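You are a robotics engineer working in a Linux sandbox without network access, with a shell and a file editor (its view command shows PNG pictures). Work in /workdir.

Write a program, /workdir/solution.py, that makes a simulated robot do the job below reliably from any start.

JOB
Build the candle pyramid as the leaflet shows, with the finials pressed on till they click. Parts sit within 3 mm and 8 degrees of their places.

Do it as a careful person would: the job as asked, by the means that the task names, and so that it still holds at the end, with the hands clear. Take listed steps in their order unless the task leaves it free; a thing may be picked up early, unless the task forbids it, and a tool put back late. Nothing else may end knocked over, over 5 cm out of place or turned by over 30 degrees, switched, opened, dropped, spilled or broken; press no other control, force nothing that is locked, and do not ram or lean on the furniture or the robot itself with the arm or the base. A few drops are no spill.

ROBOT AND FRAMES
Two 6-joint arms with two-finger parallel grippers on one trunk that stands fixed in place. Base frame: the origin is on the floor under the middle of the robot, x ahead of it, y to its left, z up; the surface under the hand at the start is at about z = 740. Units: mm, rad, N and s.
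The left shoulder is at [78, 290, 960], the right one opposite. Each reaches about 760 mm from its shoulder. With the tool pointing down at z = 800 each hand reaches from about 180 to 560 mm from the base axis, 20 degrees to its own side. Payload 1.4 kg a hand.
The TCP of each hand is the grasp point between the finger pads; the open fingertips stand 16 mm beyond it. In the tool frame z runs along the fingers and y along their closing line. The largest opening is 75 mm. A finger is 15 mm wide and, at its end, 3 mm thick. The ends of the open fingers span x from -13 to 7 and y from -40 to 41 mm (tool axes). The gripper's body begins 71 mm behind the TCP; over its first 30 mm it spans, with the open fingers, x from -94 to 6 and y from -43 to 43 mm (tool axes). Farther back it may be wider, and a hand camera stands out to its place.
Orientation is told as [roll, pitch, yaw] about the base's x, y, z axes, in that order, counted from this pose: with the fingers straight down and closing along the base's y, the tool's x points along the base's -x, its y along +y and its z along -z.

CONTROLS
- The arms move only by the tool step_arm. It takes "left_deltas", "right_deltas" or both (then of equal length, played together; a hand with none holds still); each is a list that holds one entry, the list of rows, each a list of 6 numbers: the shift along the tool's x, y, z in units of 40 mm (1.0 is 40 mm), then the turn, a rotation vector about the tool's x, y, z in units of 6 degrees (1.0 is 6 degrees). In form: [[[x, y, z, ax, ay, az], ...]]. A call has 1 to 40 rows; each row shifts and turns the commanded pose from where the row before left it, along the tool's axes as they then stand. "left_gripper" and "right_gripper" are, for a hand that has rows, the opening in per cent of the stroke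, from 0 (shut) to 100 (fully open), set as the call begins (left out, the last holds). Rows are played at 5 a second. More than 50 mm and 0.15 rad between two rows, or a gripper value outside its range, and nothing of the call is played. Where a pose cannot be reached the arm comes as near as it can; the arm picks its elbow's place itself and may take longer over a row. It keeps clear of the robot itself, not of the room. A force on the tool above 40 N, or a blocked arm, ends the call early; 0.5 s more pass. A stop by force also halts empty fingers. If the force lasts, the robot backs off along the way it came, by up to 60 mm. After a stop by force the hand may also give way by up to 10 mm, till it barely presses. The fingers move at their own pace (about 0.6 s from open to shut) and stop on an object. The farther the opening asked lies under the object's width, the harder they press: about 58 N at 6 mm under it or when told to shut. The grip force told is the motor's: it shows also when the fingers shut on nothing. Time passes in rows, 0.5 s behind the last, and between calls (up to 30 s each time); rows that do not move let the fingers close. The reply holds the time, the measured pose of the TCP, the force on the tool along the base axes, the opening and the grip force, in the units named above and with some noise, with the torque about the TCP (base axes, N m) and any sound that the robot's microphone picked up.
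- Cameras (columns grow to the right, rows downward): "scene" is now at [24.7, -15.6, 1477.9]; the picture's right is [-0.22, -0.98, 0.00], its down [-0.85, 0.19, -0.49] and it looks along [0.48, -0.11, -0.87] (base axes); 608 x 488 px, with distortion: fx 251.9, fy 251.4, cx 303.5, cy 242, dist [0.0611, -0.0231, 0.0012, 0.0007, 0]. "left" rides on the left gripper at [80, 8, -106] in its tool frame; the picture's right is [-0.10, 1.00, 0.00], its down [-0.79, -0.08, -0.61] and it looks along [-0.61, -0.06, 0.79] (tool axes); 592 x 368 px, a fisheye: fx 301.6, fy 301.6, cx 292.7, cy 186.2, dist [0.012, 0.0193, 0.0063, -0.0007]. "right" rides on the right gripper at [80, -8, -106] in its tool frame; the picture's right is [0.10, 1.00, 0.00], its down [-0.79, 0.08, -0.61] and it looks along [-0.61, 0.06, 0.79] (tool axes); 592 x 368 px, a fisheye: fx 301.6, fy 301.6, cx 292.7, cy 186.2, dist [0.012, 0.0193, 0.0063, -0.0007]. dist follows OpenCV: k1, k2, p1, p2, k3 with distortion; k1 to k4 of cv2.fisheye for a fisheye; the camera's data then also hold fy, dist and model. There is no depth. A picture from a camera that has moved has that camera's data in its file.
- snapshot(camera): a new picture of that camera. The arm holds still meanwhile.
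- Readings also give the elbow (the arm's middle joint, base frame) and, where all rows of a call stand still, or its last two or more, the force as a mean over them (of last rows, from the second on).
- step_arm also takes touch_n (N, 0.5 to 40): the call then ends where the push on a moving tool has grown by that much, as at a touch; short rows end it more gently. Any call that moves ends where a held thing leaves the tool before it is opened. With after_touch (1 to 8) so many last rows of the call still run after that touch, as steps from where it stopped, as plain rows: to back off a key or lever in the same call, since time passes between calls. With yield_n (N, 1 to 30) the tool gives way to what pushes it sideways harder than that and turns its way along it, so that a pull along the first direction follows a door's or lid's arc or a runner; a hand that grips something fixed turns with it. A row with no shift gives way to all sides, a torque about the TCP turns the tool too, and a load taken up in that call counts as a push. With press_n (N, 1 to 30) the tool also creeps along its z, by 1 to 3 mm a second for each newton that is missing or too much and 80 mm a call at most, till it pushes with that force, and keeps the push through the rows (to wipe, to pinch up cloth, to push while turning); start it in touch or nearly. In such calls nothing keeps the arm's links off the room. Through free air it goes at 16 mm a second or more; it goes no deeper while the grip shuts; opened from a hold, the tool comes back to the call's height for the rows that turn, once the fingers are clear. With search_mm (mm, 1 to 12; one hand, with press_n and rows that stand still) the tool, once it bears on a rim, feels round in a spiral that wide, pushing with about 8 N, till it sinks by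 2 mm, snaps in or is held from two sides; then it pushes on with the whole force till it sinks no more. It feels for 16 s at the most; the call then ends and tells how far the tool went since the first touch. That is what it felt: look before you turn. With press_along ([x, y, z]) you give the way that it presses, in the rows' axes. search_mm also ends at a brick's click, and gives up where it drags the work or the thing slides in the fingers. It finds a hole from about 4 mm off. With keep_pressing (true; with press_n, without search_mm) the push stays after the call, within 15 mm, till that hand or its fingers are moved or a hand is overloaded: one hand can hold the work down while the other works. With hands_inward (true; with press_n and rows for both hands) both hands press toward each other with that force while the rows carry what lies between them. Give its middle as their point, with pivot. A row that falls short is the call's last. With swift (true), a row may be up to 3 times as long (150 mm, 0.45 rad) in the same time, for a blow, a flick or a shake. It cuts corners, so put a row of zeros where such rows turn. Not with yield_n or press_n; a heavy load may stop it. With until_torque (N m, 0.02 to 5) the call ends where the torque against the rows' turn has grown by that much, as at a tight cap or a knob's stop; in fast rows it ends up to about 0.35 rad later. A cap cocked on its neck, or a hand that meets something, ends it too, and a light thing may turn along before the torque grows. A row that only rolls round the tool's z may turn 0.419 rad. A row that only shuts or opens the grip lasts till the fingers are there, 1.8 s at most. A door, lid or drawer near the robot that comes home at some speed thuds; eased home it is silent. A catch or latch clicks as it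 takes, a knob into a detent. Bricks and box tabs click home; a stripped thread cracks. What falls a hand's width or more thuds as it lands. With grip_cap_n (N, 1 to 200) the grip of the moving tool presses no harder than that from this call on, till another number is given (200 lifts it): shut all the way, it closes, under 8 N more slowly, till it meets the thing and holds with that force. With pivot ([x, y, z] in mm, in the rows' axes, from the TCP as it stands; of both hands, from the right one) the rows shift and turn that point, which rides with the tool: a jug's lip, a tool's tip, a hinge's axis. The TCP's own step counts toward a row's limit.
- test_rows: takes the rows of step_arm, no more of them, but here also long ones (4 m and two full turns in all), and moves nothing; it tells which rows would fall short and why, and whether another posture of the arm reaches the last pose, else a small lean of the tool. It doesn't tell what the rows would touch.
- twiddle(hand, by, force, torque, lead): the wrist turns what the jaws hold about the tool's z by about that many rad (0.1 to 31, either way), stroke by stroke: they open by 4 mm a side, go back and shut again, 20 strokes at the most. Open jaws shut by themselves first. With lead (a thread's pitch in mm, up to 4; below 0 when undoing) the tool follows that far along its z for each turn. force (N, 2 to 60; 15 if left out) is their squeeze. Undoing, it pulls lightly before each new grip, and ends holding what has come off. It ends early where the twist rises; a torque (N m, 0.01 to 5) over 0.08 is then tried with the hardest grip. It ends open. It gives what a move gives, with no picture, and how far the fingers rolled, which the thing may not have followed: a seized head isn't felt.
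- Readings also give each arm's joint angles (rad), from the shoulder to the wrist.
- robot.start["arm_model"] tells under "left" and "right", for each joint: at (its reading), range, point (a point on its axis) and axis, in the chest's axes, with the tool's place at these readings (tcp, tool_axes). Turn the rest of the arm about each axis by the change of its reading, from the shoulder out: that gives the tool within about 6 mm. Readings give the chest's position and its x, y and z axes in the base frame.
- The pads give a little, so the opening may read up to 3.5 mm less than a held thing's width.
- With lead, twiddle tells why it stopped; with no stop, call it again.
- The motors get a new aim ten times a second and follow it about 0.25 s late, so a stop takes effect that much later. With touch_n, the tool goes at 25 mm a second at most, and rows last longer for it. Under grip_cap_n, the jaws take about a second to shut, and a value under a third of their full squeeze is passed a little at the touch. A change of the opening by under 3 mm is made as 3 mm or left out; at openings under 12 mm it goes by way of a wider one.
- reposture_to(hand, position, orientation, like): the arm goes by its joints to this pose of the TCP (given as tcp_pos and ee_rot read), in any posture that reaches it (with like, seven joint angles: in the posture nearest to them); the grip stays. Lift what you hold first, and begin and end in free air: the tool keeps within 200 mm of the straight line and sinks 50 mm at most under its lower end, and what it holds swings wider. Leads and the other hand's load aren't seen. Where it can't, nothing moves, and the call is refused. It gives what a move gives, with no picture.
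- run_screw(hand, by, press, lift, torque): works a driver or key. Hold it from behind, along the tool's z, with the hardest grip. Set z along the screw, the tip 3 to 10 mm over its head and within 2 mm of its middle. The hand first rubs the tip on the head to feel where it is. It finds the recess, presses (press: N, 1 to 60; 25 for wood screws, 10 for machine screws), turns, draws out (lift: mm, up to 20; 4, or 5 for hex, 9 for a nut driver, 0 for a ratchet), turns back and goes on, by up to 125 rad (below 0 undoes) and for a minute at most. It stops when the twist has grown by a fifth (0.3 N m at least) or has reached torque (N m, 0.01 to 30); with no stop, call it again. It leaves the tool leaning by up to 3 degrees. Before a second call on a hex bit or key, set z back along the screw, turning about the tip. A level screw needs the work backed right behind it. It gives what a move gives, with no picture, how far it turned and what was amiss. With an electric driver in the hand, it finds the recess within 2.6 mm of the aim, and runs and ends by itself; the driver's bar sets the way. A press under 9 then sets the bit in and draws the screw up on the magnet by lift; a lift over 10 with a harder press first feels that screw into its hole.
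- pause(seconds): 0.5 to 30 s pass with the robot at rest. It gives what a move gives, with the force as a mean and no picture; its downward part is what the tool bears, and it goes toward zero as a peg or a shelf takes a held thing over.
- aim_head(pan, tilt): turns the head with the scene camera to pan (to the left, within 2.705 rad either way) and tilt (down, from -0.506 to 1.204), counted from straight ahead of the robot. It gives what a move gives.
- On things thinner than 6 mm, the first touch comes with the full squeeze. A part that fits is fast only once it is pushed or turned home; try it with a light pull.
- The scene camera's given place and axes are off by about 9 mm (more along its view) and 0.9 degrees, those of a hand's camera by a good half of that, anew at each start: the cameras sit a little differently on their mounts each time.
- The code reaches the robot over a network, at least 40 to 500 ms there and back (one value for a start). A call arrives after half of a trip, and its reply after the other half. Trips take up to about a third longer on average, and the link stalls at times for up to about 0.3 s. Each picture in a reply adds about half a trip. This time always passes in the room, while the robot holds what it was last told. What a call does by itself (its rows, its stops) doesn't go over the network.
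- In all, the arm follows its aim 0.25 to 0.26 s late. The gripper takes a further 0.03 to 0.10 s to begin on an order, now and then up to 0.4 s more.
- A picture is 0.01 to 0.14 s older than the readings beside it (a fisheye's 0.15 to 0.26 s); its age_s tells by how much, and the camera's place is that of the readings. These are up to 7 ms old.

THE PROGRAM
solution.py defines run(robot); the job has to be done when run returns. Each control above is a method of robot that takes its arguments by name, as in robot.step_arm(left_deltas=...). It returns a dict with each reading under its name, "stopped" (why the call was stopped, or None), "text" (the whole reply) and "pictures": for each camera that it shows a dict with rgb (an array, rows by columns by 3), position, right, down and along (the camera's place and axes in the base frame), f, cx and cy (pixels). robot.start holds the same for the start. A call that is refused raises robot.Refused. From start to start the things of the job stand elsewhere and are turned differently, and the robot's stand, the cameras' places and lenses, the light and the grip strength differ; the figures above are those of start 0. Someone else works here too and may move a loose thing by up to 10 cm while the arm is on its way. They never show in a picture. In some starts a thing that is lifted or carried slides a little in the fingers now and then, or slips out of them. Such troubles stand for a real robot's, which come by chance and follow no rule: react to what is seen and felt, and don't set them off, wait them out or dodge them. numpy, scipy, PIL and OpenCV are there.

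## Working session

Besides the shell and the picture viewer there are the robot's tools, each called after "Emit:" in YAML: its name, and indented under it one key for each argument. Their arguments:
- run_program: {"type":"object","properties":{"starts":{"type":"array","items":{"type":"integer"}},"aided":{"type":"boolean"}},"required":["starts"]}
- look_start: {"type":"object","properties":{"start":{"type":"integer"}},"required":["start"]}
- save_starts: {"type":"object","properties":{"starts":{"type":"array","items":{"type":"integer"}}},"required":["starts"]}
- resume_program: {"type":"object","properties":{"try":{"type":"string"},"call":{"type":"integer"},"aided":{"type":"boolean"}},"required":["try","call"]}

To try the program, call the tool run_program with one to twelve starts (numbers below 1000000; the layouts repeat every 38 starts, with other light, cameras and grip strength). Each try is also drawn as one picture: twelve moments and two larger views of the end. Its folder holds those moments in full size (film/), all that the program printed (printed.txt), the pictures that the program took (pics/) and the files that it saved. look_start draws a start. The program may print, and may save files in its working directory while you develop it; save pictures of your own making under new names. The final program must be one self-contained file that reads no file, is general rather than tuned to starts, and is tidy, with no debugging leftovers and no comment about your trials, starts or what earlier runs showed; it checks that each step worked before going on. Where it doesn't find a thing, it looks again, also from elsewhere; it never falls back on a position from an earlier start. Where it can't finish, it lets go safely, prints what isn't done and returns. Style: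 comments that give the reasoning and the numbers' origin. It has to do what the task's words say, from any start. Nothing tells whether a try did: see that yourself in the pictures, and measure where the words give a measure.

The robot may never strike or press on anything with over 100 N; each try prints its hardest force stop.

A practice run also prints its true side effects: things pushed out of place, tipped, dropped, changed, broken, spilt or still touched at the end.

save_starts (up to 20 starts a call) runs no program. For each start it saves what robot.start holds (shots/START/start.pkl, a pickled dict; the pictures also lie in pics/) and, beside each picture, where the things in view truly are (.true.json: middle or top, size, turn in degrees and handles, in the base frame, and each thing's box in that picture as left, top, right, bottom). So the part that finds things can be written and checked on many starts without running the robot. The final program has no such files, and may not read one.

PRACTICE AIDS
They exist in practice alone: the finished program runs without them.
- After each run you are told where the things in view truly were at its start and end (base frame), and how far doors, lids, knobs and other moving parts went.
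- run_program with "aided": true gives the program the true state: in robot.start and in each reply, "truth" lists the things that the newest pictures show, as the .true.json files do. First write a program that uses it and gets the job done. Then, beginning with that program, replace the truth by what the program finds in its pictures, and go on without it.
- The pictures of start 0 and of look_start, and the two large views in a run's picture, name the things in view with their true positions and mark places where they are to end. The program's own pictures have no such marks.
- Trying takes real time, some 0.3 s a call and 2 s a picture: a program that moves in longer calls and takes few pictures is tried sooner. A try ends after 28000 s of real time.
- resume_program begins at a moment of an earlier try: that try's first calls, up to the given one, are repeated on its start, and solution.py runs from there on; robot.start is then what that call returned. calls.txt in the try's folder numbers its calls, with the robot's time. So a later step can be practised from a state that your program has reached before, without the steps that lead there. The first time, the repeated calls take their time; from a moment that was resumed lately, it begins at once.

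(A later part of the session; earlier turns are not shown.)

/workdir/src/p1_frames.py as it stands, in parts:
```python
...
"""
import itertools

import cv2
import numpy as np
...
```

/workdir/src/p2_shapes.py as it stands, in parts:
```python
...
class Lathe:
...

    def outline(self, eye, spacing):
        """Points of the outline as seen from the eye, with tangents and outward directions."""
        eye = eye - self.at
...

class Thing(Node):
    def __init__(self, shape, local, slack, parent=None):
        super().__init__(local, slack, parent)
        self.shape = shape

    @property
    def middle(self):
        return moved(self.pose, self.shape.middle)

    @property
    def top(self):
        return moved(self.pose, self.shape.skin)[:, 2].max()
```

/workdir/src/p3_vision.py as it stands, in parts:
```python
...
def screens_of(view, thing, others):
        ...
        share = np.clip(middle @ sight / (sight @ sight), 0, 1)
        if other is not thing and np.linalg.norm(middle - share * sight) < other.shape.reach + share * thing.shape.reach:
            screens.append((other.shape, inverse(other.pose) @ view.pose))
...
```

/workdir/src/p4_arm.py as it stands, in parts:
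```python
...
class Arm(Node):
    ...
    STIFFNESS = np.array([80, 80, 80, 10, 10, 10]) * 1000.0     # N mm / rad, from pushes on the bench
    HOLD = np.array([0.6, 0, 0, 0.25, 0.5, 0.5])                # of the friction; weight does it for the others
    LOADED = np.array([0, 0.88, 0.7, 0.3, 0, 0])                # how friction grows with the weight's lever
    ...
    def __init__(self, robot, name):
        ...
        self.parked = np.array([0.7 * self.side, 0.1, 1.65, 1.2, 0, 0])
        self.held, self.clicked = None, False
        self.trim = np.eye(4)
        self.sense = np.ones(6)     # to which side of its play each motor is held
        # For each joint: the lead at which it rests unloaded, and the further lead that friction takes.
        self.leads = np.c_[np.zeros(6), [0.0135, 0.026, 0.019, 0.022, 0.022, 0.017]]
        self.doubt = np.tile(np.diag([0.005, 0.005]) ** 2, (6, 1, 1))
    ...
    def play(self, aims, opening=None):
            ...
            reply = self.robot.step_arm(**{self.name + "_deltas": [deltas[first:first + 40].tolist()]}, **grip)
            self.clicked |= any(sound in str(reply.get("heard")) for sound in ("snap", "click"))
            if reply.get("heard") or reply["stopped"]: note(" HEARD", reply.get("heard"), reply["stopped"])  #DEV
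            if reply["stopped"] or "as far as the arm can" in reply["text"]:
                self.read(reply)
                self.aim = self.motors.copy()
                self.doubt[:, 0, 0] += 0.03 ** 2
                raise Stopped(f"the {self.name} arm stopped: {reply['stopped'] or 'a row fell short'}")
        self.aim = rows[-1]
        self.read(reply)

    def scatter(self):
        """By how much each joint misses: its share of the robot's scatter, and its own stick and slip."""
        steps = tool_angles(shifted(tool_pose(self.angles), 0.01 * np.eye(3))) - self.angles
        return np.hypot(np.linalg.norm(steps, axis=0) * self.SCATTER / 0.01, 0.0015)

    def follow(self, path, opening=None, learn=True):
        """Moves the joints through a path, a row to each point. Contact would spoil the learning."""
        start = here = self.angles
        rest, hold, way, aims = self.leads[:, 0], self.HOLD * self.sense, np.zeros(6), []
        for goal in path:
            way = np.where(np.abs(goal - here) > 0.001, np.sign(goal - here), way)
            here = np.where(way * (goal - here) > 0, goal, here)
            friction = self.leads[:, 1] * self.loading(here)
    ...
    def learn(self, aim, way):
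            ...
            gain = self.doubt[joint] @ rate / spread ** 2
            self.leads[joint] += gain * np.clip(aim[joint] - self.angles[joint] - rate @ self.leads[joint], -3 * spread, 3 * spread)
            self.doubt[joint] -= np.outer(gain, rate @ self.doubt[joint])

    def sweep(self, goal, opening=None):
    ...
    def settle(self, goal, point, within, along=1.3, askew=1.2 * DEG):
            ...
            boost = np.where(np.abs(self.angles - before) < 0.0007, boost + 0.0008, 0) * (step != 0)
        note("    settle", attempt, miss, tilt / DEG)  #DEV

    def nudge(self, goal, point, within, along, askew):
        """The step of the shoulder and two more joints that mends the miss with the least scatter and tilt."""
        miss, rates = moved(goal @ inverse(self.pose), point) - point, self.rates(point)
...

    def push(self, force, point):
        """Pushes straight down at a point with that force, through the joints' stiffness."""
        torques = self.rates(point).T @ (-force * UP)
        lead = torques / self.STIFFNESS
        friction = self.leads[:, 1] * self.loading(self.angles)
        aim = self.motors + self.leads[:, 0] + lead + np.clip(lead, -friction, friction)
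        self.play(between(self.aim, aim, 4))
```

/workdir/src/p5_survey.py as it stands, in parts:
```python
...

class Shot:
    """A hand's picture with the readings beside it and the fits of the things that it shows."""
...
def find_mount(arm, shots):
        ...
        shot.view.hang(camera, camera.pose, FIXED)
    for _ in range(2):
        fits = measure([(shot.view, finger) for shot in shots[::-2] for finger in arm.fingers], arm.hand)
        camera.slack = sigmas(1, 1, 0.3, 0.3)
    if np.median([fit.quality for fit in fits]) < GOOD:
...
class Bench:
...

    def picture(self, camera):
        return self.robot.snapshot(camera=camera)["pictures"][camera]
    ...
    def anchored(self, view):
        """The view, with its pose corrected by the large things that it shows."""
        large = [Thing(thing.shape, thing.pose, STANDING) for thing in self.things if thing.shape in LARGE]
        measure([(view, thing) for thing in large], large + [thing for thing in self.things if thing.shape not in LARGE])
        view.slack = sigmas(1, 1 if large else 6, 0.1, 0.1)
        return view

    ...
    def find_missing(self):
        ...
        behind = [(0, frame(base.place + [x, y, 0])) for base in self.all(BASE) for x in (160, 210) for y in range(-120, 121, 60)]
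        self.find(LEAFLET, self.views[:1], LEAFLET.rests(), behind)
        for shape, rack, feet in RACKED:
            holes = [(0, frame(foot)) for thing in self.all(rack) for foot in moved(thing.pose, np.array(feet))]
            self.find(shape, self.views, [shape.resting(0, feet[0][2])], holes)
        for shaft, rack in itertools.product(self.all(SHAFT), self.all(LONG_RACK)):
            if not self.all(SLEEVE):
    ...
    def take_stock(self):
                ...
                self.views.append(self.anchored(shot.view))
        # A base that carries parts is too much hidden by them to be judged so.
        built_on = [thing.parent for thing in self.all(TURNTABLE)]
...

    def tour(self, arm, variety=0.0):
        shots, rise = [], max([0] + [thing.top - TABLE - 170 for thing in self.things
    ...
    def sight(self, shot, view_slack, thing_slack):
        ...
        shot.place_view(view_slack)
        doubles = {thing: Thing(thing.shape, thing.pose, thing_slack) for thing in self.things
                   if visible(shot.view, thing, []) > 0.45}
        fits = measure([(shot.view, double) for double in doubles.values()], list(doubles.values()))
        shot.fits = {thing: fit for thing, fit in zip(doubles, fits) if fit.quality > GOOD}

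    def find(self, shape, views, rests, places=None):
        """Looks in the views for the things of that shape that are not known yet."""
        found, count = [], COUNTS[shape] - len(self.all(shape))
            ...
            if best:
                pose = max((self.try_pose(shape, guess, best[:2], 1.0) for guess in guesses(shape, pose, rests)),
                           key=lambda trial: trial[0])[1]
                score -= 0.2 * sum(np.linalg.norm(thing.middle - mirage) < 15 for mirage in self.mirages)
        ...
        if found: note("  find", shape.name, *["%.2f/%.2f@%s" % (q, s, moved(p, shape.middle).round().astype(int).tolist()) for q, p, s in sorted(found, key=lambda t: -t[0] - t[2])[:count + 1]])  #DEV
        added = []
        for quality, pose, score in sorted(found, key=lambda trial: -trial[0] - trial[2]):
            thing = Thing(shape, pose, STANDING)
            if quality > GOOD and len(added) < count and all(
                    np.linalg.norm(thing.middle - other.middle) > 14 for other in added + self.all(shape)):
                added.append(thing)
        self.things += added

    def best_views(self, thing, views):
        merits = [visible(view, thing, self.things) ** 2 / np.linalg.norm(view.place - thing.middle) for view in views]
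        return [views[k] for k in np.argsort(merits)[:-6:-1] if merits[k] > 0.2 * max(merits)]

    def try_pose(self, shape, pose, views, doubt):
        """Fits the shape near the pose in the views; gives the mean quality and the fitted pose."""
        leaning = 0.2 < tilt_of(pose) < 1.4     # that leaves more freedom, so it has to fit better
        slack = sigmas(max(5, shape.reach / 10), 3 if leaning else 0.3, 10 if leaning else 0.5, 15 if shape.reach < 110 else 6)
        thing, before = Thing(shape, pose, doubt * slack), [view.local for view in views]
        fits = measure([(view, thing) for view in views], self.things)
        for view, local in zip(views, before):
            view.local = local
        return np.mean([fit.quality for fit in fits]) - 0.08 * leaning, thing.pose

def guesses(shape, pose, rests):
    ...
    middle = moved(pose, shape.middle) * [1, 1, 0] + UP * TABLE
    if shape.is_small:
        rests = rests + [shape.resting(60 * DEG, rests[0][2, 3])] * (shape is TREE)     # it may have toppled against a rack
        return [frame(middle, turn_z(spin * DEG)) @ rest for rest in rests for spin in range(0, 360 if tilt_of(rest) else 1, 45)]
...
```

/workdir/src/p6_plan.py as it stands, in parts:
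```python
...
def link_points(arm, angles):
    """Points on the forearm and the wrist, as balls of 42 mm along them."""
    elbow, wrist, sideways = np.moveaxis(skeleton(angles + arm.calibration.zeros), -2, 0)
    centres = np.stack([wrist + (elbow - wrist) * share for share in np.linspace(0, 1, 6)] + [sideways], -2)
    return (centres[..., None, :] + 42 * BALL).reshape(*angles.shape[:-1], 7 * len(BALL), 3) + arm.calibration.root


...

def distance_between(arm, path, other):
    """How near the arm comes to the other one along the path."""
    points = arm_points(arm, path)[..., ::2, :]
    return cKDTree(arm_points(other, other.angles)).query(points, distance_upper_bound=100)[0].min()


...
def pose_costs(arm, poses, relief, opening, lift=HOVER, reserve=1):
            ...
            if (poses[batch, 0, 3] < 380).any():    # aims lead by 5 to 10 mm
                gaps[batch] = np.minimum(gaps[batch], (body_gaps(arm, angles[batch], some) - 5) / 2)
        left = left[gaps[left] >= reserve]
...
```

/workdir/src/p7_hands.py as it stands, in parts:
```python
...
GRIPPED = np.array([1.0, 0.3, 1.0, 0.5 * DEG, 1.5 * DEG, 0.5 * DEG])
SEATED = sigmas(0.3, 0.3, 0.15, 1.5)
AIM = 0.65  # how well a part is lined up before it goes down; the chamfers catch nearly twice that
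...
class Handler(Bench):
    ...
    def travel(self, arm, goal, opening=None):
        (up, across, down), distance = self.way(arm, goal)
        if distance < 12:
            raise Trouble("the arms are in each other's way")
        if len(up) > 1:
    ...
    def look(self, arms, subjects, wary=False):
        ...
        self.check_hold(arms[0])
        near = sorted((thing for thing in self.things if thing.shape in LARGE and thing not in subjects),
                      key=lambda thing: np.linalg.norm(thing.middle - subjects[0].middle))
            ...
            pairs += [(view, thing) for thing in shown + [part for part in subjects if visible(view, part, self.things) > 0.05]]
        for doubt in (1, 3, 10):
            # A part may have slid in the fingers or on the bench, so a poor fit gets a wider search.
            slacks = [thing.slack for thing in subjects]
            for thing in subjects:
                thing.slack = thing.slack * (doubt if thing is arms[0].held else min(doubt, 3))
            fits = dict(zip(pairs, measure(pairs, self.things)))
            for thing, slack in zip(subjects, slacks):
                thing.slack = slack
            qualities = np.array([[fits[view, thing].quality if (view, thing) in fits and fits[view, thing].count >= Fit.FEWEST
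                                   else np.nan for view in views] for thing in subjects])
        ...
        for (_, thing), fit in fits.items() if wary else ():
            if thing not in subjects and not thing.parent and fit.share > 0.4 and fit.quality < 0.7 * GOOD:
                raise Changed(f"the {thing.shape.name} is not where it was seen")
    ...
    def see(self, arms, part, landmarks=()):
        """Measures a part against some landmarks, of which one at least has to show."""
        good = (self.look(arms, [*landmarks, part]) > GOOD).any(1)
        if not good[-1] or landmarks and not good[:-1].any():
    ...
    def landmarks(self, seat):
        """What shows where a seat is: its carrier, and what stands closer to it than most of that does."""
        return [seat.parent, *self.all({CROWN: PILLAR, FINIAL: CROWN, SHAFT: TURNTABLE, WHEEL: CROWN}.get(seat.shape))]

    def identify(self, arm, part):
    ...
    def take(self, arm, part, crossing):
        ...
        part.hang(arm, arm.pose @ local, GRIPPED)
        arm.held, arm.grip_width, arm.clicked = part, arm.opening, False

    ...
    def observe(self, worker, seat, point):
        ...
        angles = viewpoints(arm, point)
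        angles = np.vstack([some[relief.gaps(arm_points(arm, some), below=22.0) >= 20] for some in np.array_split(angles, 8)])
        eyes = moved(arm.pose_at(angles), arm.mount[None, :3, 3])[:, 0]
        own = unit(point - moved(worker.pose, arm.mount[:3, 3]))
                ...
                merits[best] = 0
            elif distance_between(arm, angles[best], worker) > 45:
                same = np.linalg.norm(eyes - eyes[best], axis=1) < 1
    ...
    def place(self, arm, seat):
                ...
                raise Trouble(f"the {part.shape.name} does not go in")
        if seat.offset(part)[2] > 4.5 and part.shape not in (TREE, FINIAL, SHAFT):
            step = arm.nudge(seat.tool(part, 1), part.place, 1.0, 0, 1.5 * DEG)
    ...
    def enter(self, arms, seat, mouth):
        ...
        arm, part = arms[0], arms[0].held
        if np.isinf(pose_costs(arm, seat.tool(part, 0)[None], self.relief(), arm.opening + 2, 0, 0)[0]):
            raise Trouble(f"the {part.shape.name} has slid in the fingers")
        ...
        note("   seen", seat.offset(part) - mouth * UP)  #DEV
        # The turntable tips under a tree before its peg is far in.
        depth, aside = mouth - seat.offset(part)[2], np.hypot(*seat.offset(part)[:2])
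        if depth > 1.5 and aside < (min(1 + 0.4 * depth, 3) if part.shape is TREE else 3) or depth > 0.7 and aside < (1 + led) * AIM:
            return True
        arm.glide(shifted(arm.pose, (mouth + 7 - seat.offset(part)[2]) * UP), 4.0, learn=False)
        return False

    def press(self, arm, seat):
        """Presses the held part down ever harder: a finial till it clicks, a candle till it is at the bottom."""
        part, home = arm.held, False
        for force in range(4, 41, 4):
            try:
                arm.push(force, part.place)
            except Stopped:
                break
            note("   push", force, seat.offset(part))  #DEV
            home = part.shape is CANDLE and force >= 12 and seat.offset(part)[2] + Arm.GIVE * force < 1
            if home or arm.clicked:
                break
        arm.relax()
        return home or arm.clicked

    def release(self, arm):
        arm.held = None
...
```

View /workdir/tmp/a.png

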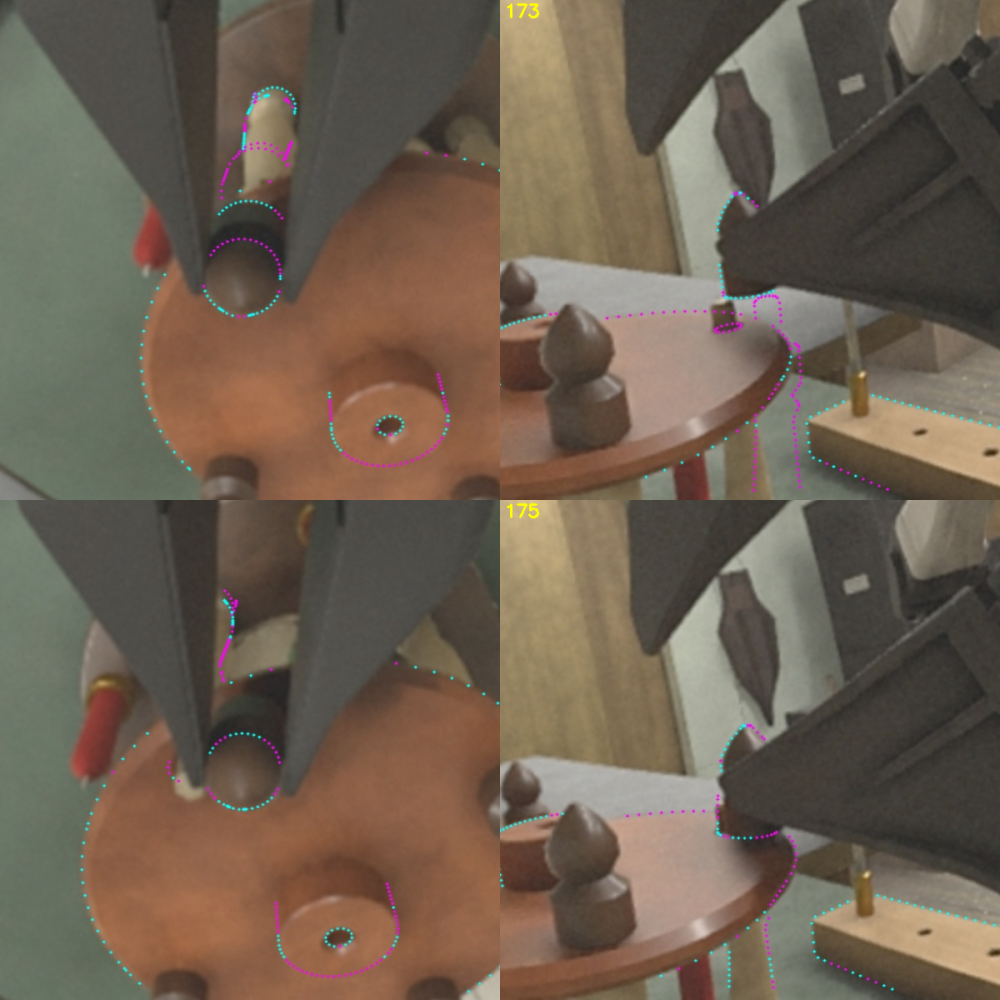

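```bash
cd /workdir && for r in 0 1 3 13 16 18 22 28; do grep -E "find (tree|finial|pillar|candle|fan)" runs/034_start$r/log.txt | head -5 | sed -E 's/@\[[^]]*\]//g; s/ +/ /g; s/^ [0-9]+ find//' | tr '\n' ';'; echo; done; echo; bash lg.sh 034_start16 2 330 710 | grep -v CHECKP | cut -c1-140 | tail -52
```

```text
 candle 0.93/0.00 0.93/0.00 0.88/0.00 0.88/0.00 0.15/0.00; pillar 0.72/0.00 0.72/0.00 0.71/0.00 0.71/0.00 0.70/0.00; fan shaft 0.63/0.00 0.15/0.00; tree 0.72/0.68 0.75/0.63 0.71/0.66 0.70/0.64; finial 0.84/0.70 0.82/0.71 0.80/0.63 0.75/0.62 0.46/0.45;
 candle 0.93/0.00 0.91/0.00 0.91/0.00 0.89/0.00 0.15/0.00; pillar 0.71/0.00 0.67/0.00 0.67/0.00 0.67/0.00 0.20/0.00; fan shaft 0.62/0.00 0.11/0.00; tree 0.69/0.60 0.68/0.57 0.63/0.61 0.61/0.58; finial 0.87/0.67 0.81/0.71 0.86/0.65 0.77/0.68 0.44/0.44;
 candle 0.91/0.00 0.86/0.00 0.82/0.00 0.72/0.00 0.16/0.00; pillar 0.72/0.00 0.71/0.00 0.71/0.00 0.69/0.00 0.19/0.00; fan shaft 0.62/0.00 0.12/0.00; tree 0.74/0.66 0.73/0.65 0.66/0.58 0.65/0.45; finial 0.82/0.81 0.82/0.78 0.85/0.68 0.60/0.46 0.42/0.42;
 candle 0.93/0.00 0.90/0.00 0.88/0.00 0.83/0.00 0.13/0.00; pillar 0.71/0.00 0.69/0.00 0.68/0.00 0.68/0.00 0.57/0.00; fan shaft 0.60/0.00 0.11/0.00; tree 0.75/0.65 0.71/0.67 0.70/0.66 0.61/0.60; finial 0.82/0.77 0.82/0.75 0.83/0.73 0.83/0.70 0.46/0.45;
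 candle 0.90/0.00 0.90/0.00 0.89/0.00 0.89/0.00 0.13/0.00; pillar 0.67/0.00 0.67/0.00 0.63/0.00 0.58/0.00 0.15/0.00; fan shaft 0.63/0.00 0.10/0.00; tree 0.71/0.63 0.74/0.58 0.69/0.59 0.59/0.60; finial 0.84/0.77 0.83/0.62 0.81/0.63 0.76/0.61 0.45/0.49;
 candle 0.92/0.00 0.90/0.00 0.84/0.00 0.83/0.00 0.15/0.00; pillar 0.77/0.00 0.75/0.00 0.74/0.00 0.71/0.00 0.70/0.00; fan shaft 0.62/0.00 0.12/0.00; tree 0.75/0.59 0.74/0.58 0.70/0.62 0.68/0.58; finial 0.75/0.81 0.84/0.72 0.83/0.66 0.72/0.56 0.41/0.49;
 candle 0.93/0.00 0.93/0.00 0.92/0.00 0.88/0.00 0.15/0.00; pillar 0.71/0.00 0.69/0.00 0.68/0.00 0.67/0.00 0.62/0.00; fan shaft 0.66/0.00 0.17/0.00; tree 0.77/0.64 0.73/0.64 0.75/0.60 0.70/0.59; finial 0.82/0.72 0.79/0.71 0.68/0.51 0.55/0.56 0.47/0.45;
 candle 0.92/0.00 0.91/0.00 0.89/0.00 0.88/0.00 0.13/0.00; pillar 0.69/0.00 0.67/0.00 0.62/0.00 0.62/0.00 0.25/0.00; fan shaft 0.61/0.00 0.10/0.00; tree 0.72/0.64 0.66/0.69 0.62/0.67 0.64/0.63; finial 0.81/0.77 0.79/0.76 0.83/0.70 0.80/0.63 0.42/0.48;

 378 pick [326.72 37.1 822.61] tilt 1 right 0.89 [ 0.39 0.51 -0.77]
 389 deliver SEAT [553.57 -72.05 817.1 ] 0.85 [ 0.6 0.23 -0.77]
 428 RESULT [-0.69 -0.2 -0.01] 0.54
 429 FETCH pillar for [ 513.7 -142.56 747.29] cost 1.70
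 429 pick [335.24 84.84 822.58] tilt 1 right 0.85 [ 0.28 0.41 -0.87]
 439 deliver SEAT [ 514.51 -143.12 816.78] 1.24 [ 0.48 0.1 -0.87]
 479 RESULT [-0.08 0.56 0.49] 0.58
 480 FETCH pillar for [481.45 -31.38 748.76] cost 1.78
 480 pick [351.69 179.77 822.7 ] tilt 1 left 0.89 [ 0.59 -0.23 -0.77]
 531 TROUBLE the fingers shut to 0 mm on the pillar
 533 FETCH pillar for [480.05 -30.2 748.66] cost 1.81
 533 pick [343.69 132.19 822.68] tilt 1 right 0.90 [ 0.23 0.6 -0.77]
 543 deliver SEAT [480.76 -30.9 818.16] 0.83 [ 0.55 0.33 -0.77]
 570 RESULT [-0.17 -0.32 0.1 ] 0.71
 571 FETCH pillar for [ 440.73 -101.23 748.3 ] cost 1.94
 571 pick [353.72 179.86 822.75] tilt 2 right 0.96 [ 0.36 0.65 -0.66]
 575 TROUBLE the pillar is not where it was seen
 614 find pillar 0.16/0.00@[344, 133, 822] 0.13/0.00@[336, 86, 822]
 614 find pillar 0.34/0.49@[577, -490, 749] 0.33/0.44@[592, -488, 749]
 614 find pillar 0.32/0.39@[324, -196, 771] 0.29/0.39@[288, -208, 771]
 614 find pillar 0.47/0.41@[284, -202, 758] 0.23/0.46@[592, -508, 758]
 614 base move long rack [25. 0. 0.] 0.00 3.94 8.15
 614 base move long rack [40. 0. 0.] 0.00 1.54 6.07
 629 base now [ 338.27 -152.8 740.25] 3.09
 629 FETCH pillar for [ 440.88 -102.26 748.27] cost 3.11
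 629 pick [ 284.36 -202.43 757.79] tilt 90 right 1.93 [ 0.03 -0.34 -0.94]
 633 TROUBLE the pillar lies otherwise than it seemed
 635 base move long rack [-64.91 -25.69 -0.03] 0.00 4.84 9.46
 635 base move long rack [-76.63 2.6 -0.03] 0.00 1.98 10.31
 658 HEARD thud None
 666 TROUBLE the left arm stopped: a row fell short
 705 gone long rack [ 260.76 -153.06 752.77] 0.32
 705 gone fan shaft [ 270.39 -242.34 824.98] 0.06
 705 gone finial [369.07 -77.14 748.5 ] 0.35
 705 gone finial [242.43 -98.91 748.54] 0.08
 705 gone pillar [ 319.82 -196.81 757.82] 0.01
 705 find long rack 0.59/0.66@[209, -184, 752] 0.60/0.57@[209, -185, 752]
 705 find pillar 0.21/0.00@[344, 133, 823] 0.20/0.00@[336, 86, 822]
 705 find fan shaft 0.16/0.00@[208, -279, 824] 0.11/0.00@[210, -90, 826]
 705 find finial 0.75/0.72@[391, -72, 749] 0.46/0.44@[365, 290, 748] 0.44/0.40@[413, 411, 748]
 705 find pillar 0.33/0.48@[577, -490, 749] 0.32/0.43@[500, -492, 749]
 705 find fan shaft 0.35/0.37@[352, 366, 746] 0.15/0.45@[412, -120, 746]
 705 find pillar 0.33/0.38@[651, 387, 771] 0.28/0.39@[656, 408, 771]
 705 find fan shaft 0.22/0.41@[464, -88, 768] 0.28/0.33@[660, 328, 768]
 705 find pillar 0.38/0.42@[515, 133, 758] 0.33/0.43@[509, 132, 758]
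 705 find fan shaft 0.45/0.38@[655, -92, 755] 0.32/0.40@[409, -122, 755]
 705 find pillar 0.28/0.35@[288, 240, 780] 0.20/0.36@[540, 120, 780]
 705 find pillar 0.27/0.28@[448, -512, 888] 0.26/0.23@[532, -100, 888]
 705 FETCH pillar for [ 442.05 -102.09 748.68] cost inf
 705 TROUBLE no part for this step can be got at
<run_path>.Trouble: no part for this step can be got at
RuntimeError: stop
```

```bash
cd /workdir && python ins.py 034 candle | cut -c1-170 | head -30
```

```text
candle 0:.vv1.2/0.1L8/1 0:.vv1.2/0.8.vv0.2/1.1.v2.6/0.1L7/1 0:.vv2.3/0.0L6/1 0:.v1.9/0.3L4/1 13:.vv0.8/0.4L10/2 13:..vv1.6/0.6L7/1 13:T 22:..vv1.8/0.3L8/1 22:..vv1.2/0.6L
```

```bash
cd /workdir && rm -rf tmp/src_bak2 && cp -r src tmp/src_bak2 && cat > tmp/e40.py <<'E'
import sys; sys.path.insert(0,'/workdir')
from ed import *
sub('p1',("import itertools\n","import itertools\nimport re\n"))
sub('p2',
('''    def outline(self, eye, spacing):
        """Points of the outline as seen''','''    def shifted(self, shift):
        return Lathe(self.colour, list(zip(self.z + shift[2], self.r))[1:-1], self.at + shift)

    def outline(self, eye, spacing):
        """Points of the outline as seen'''),
('''class Thing(Node):
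    def __init__(self, shape, local, slack, parent=None):
        super().__init__(local, slack, parent)
        self.shape = shape
''','''class Thing(Node):
    members = ()    # the things that it stands for, if it is an assembly
    foot = None     # where it sits on its parent, once it is part of the pyramid

    def __init__(self, shape, local, slack, parent=None):
        super().__init__(local, slack, parent)
        self.shape = shape

    def reseat(self):
        """Takes back what looks have shifted a seated part by, since its fit does not let it wander."""
        if self.foot is not None:
            self.local = frame(self.foot, turn_z(bearing(self.local[:3, 0]) * (self.shape in (TURNTABLE, WHEEL))))
'''),
('''        return moved(self.pose, self.shape.skin)[:, 2].max()
''','''        return moved(self.pose, self.shape.skin)[:, 2].max()


def joined(carrier, parts):
    """One thing for a carrier and the turned parts that stand in it, so that all their edges count together."""
    own, into = carrier.shape, inverse(carrier.pose)
    solids = [solid.shifted(moved(into, part.place)) for part in parts for solid in part.shape.solids]
    whole = Thing(Shape(own.name, own.solids + solids, own.holes), np.eye(4), FIXED, carrier)
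    whole.members = carrier, *parts
    return whole
'''))
sub('p3',
("if other is not thing and np.linalg.norm(middle - share * sight) < other.shape.reach + share * thing.shape.reach:",
 "near = np.linalg.norm(middle - share * sight) < other.shape.reach + share * thing.shape.reach\n        if near and other not in (thing, *thing.members):"))
sub('p4',
('''            if reply["stopped"] or "as far as the arm can" in reply["text"]:
                self.read(reply)
                self.aim = self.motors.copy()
                self.doubt[:, 0, 0] += 0.03 ** 2
                raise Stopped(f"the {self.name} arm stopped: {reply['stopped'] or 'a row fell short'}")
        self.aim = rows[-1]
        self.read(reply)
''','''            self.read(reply)
            self.check_rows(reply, rows[first:])
        self.aim = rows[-1]

    def check_rows(self, reply, rows):
        """Raises if the robot has not played all rows, after working out where that has left its aim."""
        short = re.search(r"row (\\d+): ([^;]*); short by ([\\d.]+) mm and ([\\d.]+) rad", reply["text"])
        if reply["stopped"]:
            self.aim = self.motors.copy()
        elif short:
            start, end = rows[int(short[1]) - 1:][:2]
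            # The shortfall is told in whole millimetres and degrees.
            length = np.linalg.norm(twist_of(inverse(tool_pose(start)) @ tool_pose(end)).reshape(2, 3), axis=1) / [1, DEG]
            self.aim = end + (start - end) * min(length @ [float(short[3]), float(short[4]) / DEG] / (length @ length + 1e-9), 1)
        else:
            return
        self.doubt[:, 0, 0] += 0.01 ** 2
        raise Stopped(f"the {self.name} arm stopped: {reply['stopped'] or short[2]}")
'''),
('''            self.leads[joint] += gain * np.clip(aim[joint] - self.angles[joint] - rate @ self.leads[joint], -3 * spread, 3 * spread)
            self.doubt[joint] -= np.outer(gain, rate @ self.doubt[joint])
''','''            error = np.clip(aim[joint] - self.angles[joint] - rate @ self.leads[joint], -3 * spread, 3 * spread)
            self.doubt[joint] -= np.outer(gain, rate @ self.doubt[joint])
            if way[joint] * self.HOLD[joint] * self.sense[joint] < 0 < way[joint] * error:
                # Falling short says nothing of the friction here: with too much of it, the hold pulls the joint back.
                gain = np.array([gain @ rate, 0])
            self.leads[joint] += gain * error
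        self.leads[:, 1] = self.leads[:, 1].clip(0.35 * self.FRICTION, 2 * self.FRICTION)
'''),
("        self.leads = np.c_[np.zeros(6), [0.0135, 0.026, 0.019, 0.022, 0.022, 0.017]]","        self.leads = np.c_[np.zeros(6), self.FRICTION]"),
("    HOLD = np.array","    FRICTION = np.array([13.5, 26, 19, 22, 22, 17]) / 1000      # the usual lead at which a joint begins to move\n    HOLD = np.array"),
('''        note("    settle", attempt, miss, tilt / DEG)  #DEV
''','''        note("    settle", attempt, miss, tilt / DEG)  #DEV
        if np.linalg.norm(moved(goal, point) - moved(self.pose, point)) > 6:
            raise Trouble(f"the {self.name} arm does not get to where it is sent")
'''),
('''    def push(self, force, point):
        """Pushes straight down at a point with that force, through the joints' stiffness."""
        torques = self.rates(point).T @ (-force * UP)
        lead = torques / self.STIFFNESS
        friction = self.leads[:, 1] * self.loading(self.angles)
        aim = self.motors + self.leads[:, 0] + lead + np.clip(lead, -friction, friction)
        self.play(between(self.aim, aim, 4))
''','''    def push(self, force, point, stir=0.0):
        """Pushes down at a point with that force, through the joints' stiffness.

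        A small sideways force that goes round once helps a peg off the chamfer that it rests on.
        """
        forces = np.r_[stir * level(np.arange(8 * (stir > 0)) * 45 * DEG), np.zeros((1, 3))] - force * UP
        leads = forces @ self.rates(point) / self.STIFFNESS
        friction = self.leads[:, 1] * self.loading(self.angles)
        aims = self.motors + self.leads[:, 0] + leads + np.clip(leads, -friction, friction)
        self.play(np.r_[between(self.aim, aims[0], 4), aims[1:]])
'''))
E
python tmp/e40.py; grep -h "as far as" -r runs/034_start16/calls.txt | head -3; python - <<'E'
import pickle
f=open('/workdir/runs/034_start16/rec.pkl','rb'); i=0
while 1:
    try: n,k,r=pickle.load(f)
    except: break
    if i in(196,): print(r['text'][:900]); print([k for k in r if not k.startswith(('left','right'))])
    i+=1
E
python ins.py 034 pillar | fold -w 200
```

```text
time_s: 491.1
left_tcp_pos: [545.9, 47.6, 877.7]
left_ee_rot: [0.269, -1.103, -1.3]
left_wrist_force: [0.3, -0.2, 3.6]
left_ft_torque: [0.08, 0.19, 0.18]
left_opening: 74.9
left_finger_force: 0.0
left_joint angles: [0.34, 0.6, 0.0, 1.847, -0.326, 0.984, -0.459]
left_elbow: [220.0, 243.1, 1178.0]
left hand out of reach, approached as far as the arm can: row 22 (row 22: the arm would meet the other arm; short by 17.0 mm and 0.052 rad)
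right_tcp_pos: [487.1, -106.6, 830.5]
right_ee_rot: [0.021, -1.204, -0.696]
right_wrist_force: [-2.9, -6.2, -0.3]
right_ft_torque: [0.06, -0.05, 0.02]
right_opening: 16.0
right_finger_force: 54.9
right_joint angles: [0.723, 0.733, 0.0, 1.751, 0.237, 2.738, 1.126]
right_elbow: [207.8, -170.1, 1156.0]
left joints allow a turn about the tool's z of: [0.0, -2.618]
chest position: [0.1, -0.0, 959.8]
chest axes: [[1.0, 0.0, 0.0], [0.0, 1.0, 0.0], [0.0, 0.0, 1.0]]
h
['stopped', 'text', 'time_s', 'chest position', 'chest axes', 'head pan, tilt', 'truth', 'pictures']
pillar 0:....vv0.7/2.8.v2.3/1.0L2/0 0:...v1.9/0.5L1/1 0:.vv2.2/0.9L9/3 0:.v2.4/0.6L9/1 1:.v2.3/0.4L1/1 1:.v2.0/0.9L11/6T 1:.vv0.1/2.6.vv0.2/3.0.vv0.9/3.2.vv0.1/2.6T 13:.v2.4/1.0L9/2 13:.vv1.2/0.8.v1.4
/0.7..vv1.2/0.9.vv1.4/0.8T 13:.v2.2/0.4L10/1 13:.v2.4/0.2L9/4 13:.vv2.2/1.2L9/1 16:...v2.3/0.9L10/2 16:..vv1.5/1.3.vv2.1/0.6L1/0 16:.v3.0/0.5L0/0 18:..vv2.3/0.6L4/1 18:.v2.3/1.0L-0/1 18:T 22:...v2.0/1
.2L0/1 22:...v2.7/0.7L9/1 22:.vv2.3/0.6L2/0 22:.v2.4/0.8L0/0 28:..v1.7/1.1L2/0 28:..v2.0/0.5L9/2 28:.v1.8/1.2L2/1 28:.vv1.6/1.4L11/3
```

```bash
cd /workdir && cat > tmp/e41.py <<'E'
import sys; sys.path.insert(0,'/workdir')
from ed import *
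sub('p1',("import itertools\n","import functools\nimport itertools\n"))
sub('p2',("def joined(","@functools.lru_cache(8)\ndef joined("),
("    foot = None     # where it sits on its parent, once it is part of the pyramid\n","    foot = None     # where it sits on its parent, once it is part of the pyramid\n    clicked = False\n"))
sub('p4',("        self.held, self.clicked = None, False\n","        self.held, self.grip_width = None, 0.0\n"),
('''            self.clicked |= any(sound in str(reply.get("heard")) for sound in ("snap", "click"))
''','''            if self.held and re.search("snap|click", str(reply.get("heard"))):
                self.held.clicked = True
'''),
('''        if reply["stopped"]:
            self.aim = self.motors.copy()
''','''        if reply["stopped"] or "as far as the arm can" in reply["text"] and not short:
            self.aim = self.motors.copy()
'''),
("{reply['stopped'] or short[2]}","{reply['stopped'] or 'a row fell short'}"),
('''r"row (\\d+): ([^;]*); short by''','''r"row (\\d+): [^;]*; short by'''),
("[float(short[3]), float(short[4]) / DEG]","[float(short[2]), float(short[3]) / DEG]"),
('''if reply.get("heard") or reply["stopped"]: note(" HEARD", reply.get("heard"), reply["stopped"])  #DEV''',
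 '''if reply.get("heard") or reply["stopped"] or "short by" in reply["text"]: note(" HEARD", reply.get("heard"), reply["stopped"], *re.findall(r"row \\d+:.*", reply["text"])[:1])  #DEV'''))
sub('p5',
('''    def picture(self, camera):''','''    def whole(self, thing):
        """The thing with the parts that sit on it. Trees and wheel may turn, so they do not count for the base."""
        parts = tuple(part for part in self.things if part.foot is not None and thing in part.parent.chain()
                      and part.shape is not WHEEL and (part.shape is not TREE or part.parent is thing))
        for part in parts:
            part.reseat()
        return joined(thing, parts) if parts else thing

    def large(self):
        return [self.whole(thing) for thing in self.things if thing.shape in LARGE and not thing.parent]

    def picture(self, camera):'''),
('''        large = [Thing(thing.shape, thing.pose, STANDING) for thing in self.things if thing.shape in LARGE]
        measure([(view, thing) for thing in large], large + [thing for thing in self.things if thing.shape not in LARGE])
        view.slack = sigmas(1, 1 if large else 6, 0.1, 0.1)
''','''        measure([(view, double(thing, STANDING)) for thing in self.large()], self.things)
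        view.slack = sigmas(1, 1 if self.things else 6, 0.1, 0.1)
'''),
('''        doubles = {thing: Thing(thing.shape, thing.pose, thing_slack) for thing in self.things
                   if visible(shot.view, thing, []) > 0.45}
        fits = measure([(shot.view, double) for double in doubles.values()], list(doubles.values()))
        shot.fits = {thing: fit for thing, fit in zip(doubles, fits) if fit.quality > GOOD}
''','''        shown = [thing for thing in self.things if visible(shot.view, thing, []) > 0.45]
        fits = measure([(shot.view, double(thing, thing_slack)) for thing in shown], shown)
        shot.fits = {thing: fit for thing, fit in zip(shown, fits) if fit.quality > GOOD}
'''),
('''class Shot:''','''def double(thing, slack):
    """A stand-in for the thing, for fits that are not to move it."""
    other = Thing(thing.shape, thing.pose, slack)
    other.members = thing, *thing.members
    return other


class Shot:'''),
('''            holes = [(0, frame(foot)) for thing in self.all(rack) for foot in moved(thing.pose, np.array(feet))]
            self.find(shape, self.views, [shape.resting(0, feet[0][2])], holes)
''','''            # A part that was brushed may be left leaning in its hole.
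            for leans in ([np.zeros(3)], 13 * DEG * level(np.arange(0, 360, 90) * DEG)):
                holes = [(0, frame(foot, turn(lean))) for thing in self.all(rack)
                         for foot in moved(thing.pose, np.array(feet)) for lean in leans]
                self.find(shape, self.views, [], holes)
'''),
('''        self.find(LEAFLET, self.views[:1], LEAFLET.rests(), behind)''','''        self.find(LEAFLET, self.views[:1], [], behind)'''),
('''"""Looks in the views for the things of that shape that are not known yet."""''','''"""Looks for the things of that shape that are not known yet: in those resting poses, or at those places."""'''),
('''for guess in guesses(shape, pose, rests)),
                           key''','''for guess in guesses(shape, pose, rests) or [pose]),
                           key'''),
('''        added = []
        for quality, pose, score in sorted(found, key=lambda trial: -trial[0] - trial[2]):
            thing = Thing(shape, pose, STANDING)
            if quality > GOOD and len(added) < count and all(
                    np.linalg.norm(thing.middle - other.middle) > 14 for other in added + self.all(shape)):
                added.append(thing)
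        self.things += added
''','''        for quality, pose, score in sorted(found, key=lambda trial: -trial[0] - trial[2]):
            thing = Thing(shape, pose, STANDING)
            # Slim outlines fit other things' edges by chance with up to 0.48.
            if quality > (0.5 if shape.lying else GOOD) and len(self.all(shape)) < COUNTS[shape] and not self.overlaps(thing):
                self.things.append(thing)

    def overlaps(self, thing):
        points = moved(thing.pose, (thing.shape.skin[::10] + thing.shape.middle) / 2)
        return any(np.linalg.norm(thing.middle - other.middle) < 14 * (other.shape is thing.shape)
                   or (other.shape.distance(moved(inverse(other.pose), points)) < 0).mean() > 0.3 for other in self.things)
'''),
('''        leaning = 0.2 < tilt_of(pose) < 1.4     # that leaves more freedom, so it has to fit better
        slack = sigmas(max(5, shape.reach / 10), 3 if leaning else 0.3, 10 if leaning else 0.5, 15 if shape.reach < 110 else 6)
''','''        leaning = 0.2 < tilt_of(pose) < 1.4     # that leaves more freedom, so it has to fit better
        propped = leaning or tilt_of(pose) > 1 and not shape.is_small
        slack = sigmas(max(5, shape.reach / 10), 3 if propped else 0.3, 8 if propped else 0.5, 15 if shape.reach < 110 else 6)
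'''),
("for fit in fits]) - 0.08 * leaning, thing.pose","for fit in fits]) - 0.06 * leaning, thing.pose"),
('''    if shape.is_small:
        rests =''','''    if shape.is_small or not rests:
        rests ='''),
)
swap('p5',"        # A base that carries parts is too much hidden","    def tour(",
'''        for thing in [thing for thing in self.things if not thing.parent and thing.shape is not LEAFLET]:
            whole = self.whole(thing)
            group = [other for other in self.things if thing in other.chain()]
            self.things = [other for other in self.things if other not in group]
            quality, pose = self.try_place(whole.shape, thing.pose, 0.4)
            if quality < GOOD and whole.members:
                # What is built on the base goes along with it.
                places = Evidence(self.views, self.things).likely_poses(whole.shape, [frame(rotation=pose[:3, :3])])
                quality, pose = max([(quality, pose)] + [self.try_place(whole.shape, place, 1.0) for _, place in places[:3]],
                                    key=lambda trial: trial[0])
            if quality > 0.7 * GOOD or whole.members:
                thing.hang(None, pose, STANDING)
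                self.things += group
            else: note("  gone", thing.shape.name, thing.middle, quality)  #DEV
        self.find_missing()

    def try_place(self, shape, pose, doubt):
        views = self.best_views(Thing(shape, pose, FIXED), self.views)
        return self.try_pose(shape, pose, views, doubt) if views else (GOOD, pose)

''')
sub('p6',
('''    """Points on the forearm and the wrist, as balls of 42 mm along them."""
    elbow, wrist, sideways = np.moveaxis(skeleton(angles + arm.calibration.zeros), -2, 0)
    centres = np.stack([wrist + (elbow - wrist) * share for share in np.linspace(0, 1, 6)] + [sideways], -2)
    return (centres[..., None, :] + 42 * BALL).reshape(*angles.shape[:-1], 7 * len(BALL), 3) + arm.calibration.root
''','''    """Points on the forearm, the wrist and the motor that stands out from it, as balls of 42 mm along them."""
    angles = angles + arm.calibration.zeros
    elbow, wrist, sideways = np.moveaxis(skeleton(angles), -2, 0)
    motor = sideways - 55 * (turn_z(angles[..., 0]) @ turn_y(slopes(angles)[..., 2]))[..., 0]
    centres = np.stack([wrist + (elbow - wrist) * share for share in np.linspace(0, 1, 6)] + [sideways, motor], -2)
    return (centres[..., None, :] + 42 * BALL).reshape(*angles.shape[:-1], 8 * len(BALL), 3) + arm.calibration.root
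'''),
('''def distance_between(arm, path, other):
    """How near the arm comes to the other one along the path."""
    points = arm_points(arm, path)[..., ::2, :]
    return cKDTree(arm_points(other, other.angles)).query(points, distance_upper_bound=100)[0].min()
''','''def distance_between(arm, path, other, drop=0.0):
    """How near the arm comes along the path to the other one, also if that is lowered by the drop."""
    points = arm_points(other, other.angles_at(shifted(other.pose, np.unique([0, -drop / 2, -drop])[:, None] * UP)))
    return cKDTree(np.vstack(points)).query(arm_points(arm, path)[..., ::2, :], distance_upper_bound=100)[0].min()
'''),
("(body_gaps(arm, angles[batch], some) - 5) / 2)","(body_gaps(arm, angles[batch], some) - 4) / 3.5)"))
sub('p7',
("SEATED = sigmas(0.3, 0.3, 0.15, 1.5)","SEATED = sigmas(0.3, 0.3, 0.15, 4)"),
("        if distance < 12:\n","        if distance < 12 and distance < distance_between(arm, arm.angles, self.other(arm)) - 3:\n"),
('''        near = sorted((thing for thing in self.things if thing.shape in LARGE and thing not in subjects),''','''        near = sorted((thing for thing in self.large() if thing not in subjects),'''),
('''        for doubt in (1, 3, 10):
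            # A part may have slid in the fingers or on the bench, so a poor fit gets a wider search.
            slacks = [thing.slack for thing in subjects]
            for thing in subjects:
                thing.slack = thing.slack * (doubt if thing is arms[0].held else min(doubt, 3))
            fits = dict(zip(pairs, measure(pairs, self.things)))
            for thing, slack in zip(subjects, slacks):
                thing.slack = slack
''','''        slacks = {thing: thing.slack for subject in subjects for thing in subject.chain()
                  if thing in self.things and thing.foot is None}
        for doubt in (1, 3, 10):
            # A part may have slid in the fingers or on the bench, so a poor fit gets a wider search.
            for thing in self.things:
                thing.reseat()
            for thing, slack in slacks.items():
                thing.slack = slack * (doubt if thing is arms[0].held else min(doubt, 3))
            fits = dict(zip(pairs, measure(pairs, self.things)))
            for thing, slack in slacks.items():
                thing.slack = slack
'''),
("if thing not in subjects and not thing.parent and fit.share","if thing not in subjects and fit.share"),
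("good = (self.look(arms, [*landmarks, part]) > GOOD).any(1)","good = (self.look(arms, [*landmarks, self.whole(part)]) > GOOD).any(1)"),
('''        """What shows where a seat is: its carrier, and what stands closer to it than most of that does."""
        return [seat.parent, *self.all({CROWN: PILLAR, FINIAL: CROWN, SHAFT: TURNTABLE, WHEEL: CROWN}.get(seat.shape))]
''','''        """What shows where a seat is: the pyramid as a whole, then the parts that the new one has to meet."""
        mates = self.all({CROWN: PILLAR, FINIAL: CROWN, SHAFT: TURNTABLE}.get(seat.shape))
        return [self.whole(thing) for thing in dict.fromkeys([self.one(BASE), *mates, seat.parent])]
'''),
("        arm.held, arm.grip_width, arm.clicked = part, arm.opening, False","        arm.held, arm.grip_width = part, arm.opening"),
('''        angles = np.vstack([some[relief.gaps(arm_points(arm, some), below=22.0) >= 20] for some in np.array_split(angles, 8)])
''','''        angles = angles[body_gaps(arm, angles, hand_points(75)[::12]) > 40]
        angles = np.vstack([some[relief.gaps(arm_points(arm, some), below=22.0) >= 20] for some in np.array_split(angles, 8)])
'''),
("            elif distance_between(arm, angles[best], worker) > 45:","            elif distance_between(arm, angles[best], worker, seat.offset(worker.held)[2]) > 45:"),
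("part.shape not in (TREE, FINIAL, SHAFT):","part.shape not in (TREE, PILLAR, FINIAL, SHAFT):"),
('''        if np.isinf(pose_costs(arm, seat.tool(part, 0)[None], self.relief(), arm.opening + 2, 0, 0)[0]):''',
 '''        if np.isinf(pose_costs(arm, seat.tool(part, 1)[None], self.relief(), arm.opening + 2, 0, 0)[0]):'''),
('''                break
        for _ in range(2):
            if seat.offset''','''                break
        if miss > 2.5 * (1 + led) * AIM or over > 12 or np.linalg.norm(tilt) > 3 * DEG:
            return False
        for _ in range(2):
            if seat.offset'''),
('''        # The turntable tips under a tree before its peg is far in.
        depth, aside = mouth - seat.offset(part)[2], np.hypot(*seat.offset(part)[:2])
        if depth > 1.5 and aside < (min(1 + 0.4 * depth, 3) if part.shape is TREE else 3) or depth > 0.7 and aside < (1 + led) * AIM:
            return True
''','''        depth, aside = mouth - seat.offset(part)[2], np.hypot(*seat.offset(part)[:2])
        # The turntable tips under a tree before its peg is far in.
        deep = depth > 1.5 and aside < (min(1 + 0.4 * depth, 3) if part.shape is TREE else 3)
        caught = depth > 0.7 and aside < (2 if led or part.shape in (PILLAR, CANDLE) else 1) * AIM
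        if (deep or caught) and (part.shape is not PILLAR or self.press(arm, seat)):
            return True
'''))
swap('p7',"    def press(self, arm, seat):","    def release(",
'''    def press(self, arm, seat):
        """Presses the held part down ever harder, and tells whether that has worked.

        A finial has to click, a candle has to reach the bottom, and a pillar has to be so far in that it cannot topple.
        """
        part, home = arm.held, False
        for force in (3, 6, 9) if part.shape is PILLAR else range(4, 41, 4):
            try:
                arm.push(force, part.place, 2.0 * (force < 10 and part.shape is not FINIAL))
            except Stopped:
                break
            note("   push", force, seat.offset(part))  #DEV
            height = seat.offset(part)[2] + Arm.GIVE * force
            home = {PILLAR: height < 7, CANDLE: force >= 12 and height < 1}.get(part.shape, part.clicked)
            if home:
                break
        arm.relax()
        return home or part.clicked

''')
sub('p8',
('''            if home and seat.has(part, 5 if arm.clicked else 2.5):
                part.hang(seat.parent, frame(seat.place, turn_z(bearing(part.pose[:3, 0]))), SEATED)
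''','''            if home and seat.has(part, 5 if part.clicked else 2.5):
                part.hang(seat.parent, part.pose, SEATED)
                part.foot = seat.local[:3, 3]
                part.reseat()
'''),
('''            costs = pose_costs(arm, tools, relief, arm.opening + 2 + RELEASE_ROOM, place.lift, 0) + 25 * tools[:, 2, 1] ** 2
            costs += place.rest + self.unease(tools)
''','''            costs = np.minimum(*(pose_costs(arm, tools, relief, arm.opening + 2 + RELEASE_ROOM, place.lift, reserve)
                                 + 4 * (1 - reserve) for reserve in (0, 1)))
            costs += place.rest + self.unease(tools) + 25 * tools[:, 2, 1] ** 2
'''),
("self.relief(), []\n        for place in places:","self.relief(), [(np.inf, None, None, None)]\n        for place in places:"),
('''        note("  deliver", "SEAT" if seat.mouths else "station", seat.middle, cost - seat.rest, (seat.pose @ spin @ inverse(arm.held.local))[:3, 2])  #DEV
        if np.isinf(cost):
            raise Trouble(f"there is no place for the {arm.held.shape.name}")
''','''        if np.isinf(cost):
            raise Trouble("there is no place for the part as it is held")
        note("  deliver", "SEAT" if seat.mouths else "station", seat.middle, cost - seat.rest, (seat.pose @ spin @ inverse(arm.held.local))[:3, 2])  #DEV
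'''),
("self.persist(lambda: self.fill(self.open_seats(step)[0]))","self.persist(lambda: self.fill(self.open_seats(step)[0]), step[0])"))
swap('p8',"    def persist(self, action):","    def open_seats(",
'''    def persist(self, action, shape=None):
        """Does the action, and after trouble tries anew. Only a part of that shape may stay in a hand for it."""
        for attempt in range(7):
            try:
                if any(arm.held and arm.held.shape is not shape for arm in self.arms):
                    self.deliver(self.places_aside())
                return action()
            except Trouble as trouble:
                print(f"Trouble: {trouble}.")
                note("TROUBLE", trouble); trouble_hook(self)  #DEV
                self.recover(isinstance(trouble, Changed), attempt % 3 == 2)
        raise Trouble("too many tries have failed")

    def recover(self, changed, afresh):
        """Backs off, and takes stock if the bench has changed. To begin afresh, it also empties the hands."""
        self.mishaps += [arm.pose for arm in self.arms if not arm.is_parked()]
        for attempt in range(4):
            try:
                self.back_off(afresh and attempt < 2)
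            except Trouble as trouble:
                print(f"Trouble: {trouble}.")
                note("TROUBLE2", trouble)  #DEV
                changed = True
            if all(arm.is_parked() for arm in self.arms):
                return self.take_stock() if changed or afresh else None
        raise Trouble("an arm cannot get clear")

    def back_off(self, emptied):
        for arm in sorted(self.arms, key=lambda arm: (arm.held is not None, -arm.opening)):
            if arm.held and emptied and self.best_place(self.places_aside())[0] < np.inf:
                self.deliver(self.places_aside())
            self.park(arm)

    def places_aside(self):
        """Where the held part can be put down."""
        stations = [station for arm in self.arms if arm.held for station in self.stations_for(arm.held.shape, self.relief())]
        for station in stations:
            station.rest = REGRASP * is_tippy(station)
        return stations

''')
sub('p8',('''        stations = [Seat(shape, None, frame(spot, spin) @ rest) for spot in self.free_spots(relief, shape.reach + 10)
                    for rest in shape.rests() for spin in (turns if tilt_of(rest) else turns[:1])]
''','''        stations = [Seat(shape, None, frame(spot, spin) @ rest) for rest in shape.rests()
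                    for spot in self.free_spots(relief, min(shape.reach, np.inf if tilt_of(rest) else shape.radius + 20) + 10)
                    for spin in (turns if tilt_of(rest) else turns[:1])]
'''))
E
python tmp/e41.py && sed -i 's/        for a in b.arms: a.clicked=False\n//' src/dev_job.py && bash mk.sh && cat mall.sh && wc -l mock*.py && grep -n "clicked\|def look\|def see\|take_stock" mock*.py
```

```text
# mall.sh N...
cd /workdir; printf '%s\n' "$@" | xargs -P2 -I{} sh -c 'python mock2.py {} >/dev/null 2>&1'
for n in "$@"; do echo -n "== $n: "; grep "base move" tmp/m$n/log.txt | tail -1 | awk '{$1="";print}' | tr -d '\n'; grep -E "^ *[0-9]+ .*(FETCH|TROUBLE|DONE|CLEAR|station)|^[A-Za-z]*Error" tmp/m$n/log.txt | sed -E 's/^ *[0-9]+ +//; s/FETCH (..)[a-z ]*for \[[^]]*\] cost ([0-9inf]*).*/\1\2/; s/deliver station.*/S/; s/ +/ /g' | tr '\n' ' '; grep CHECKP tmp/m$n/log.txt | tail -1 | grep -o "cpu=.*"; done
  25 mock.py
  42 mock2.py
   9 mock_more.py
  76 total
```

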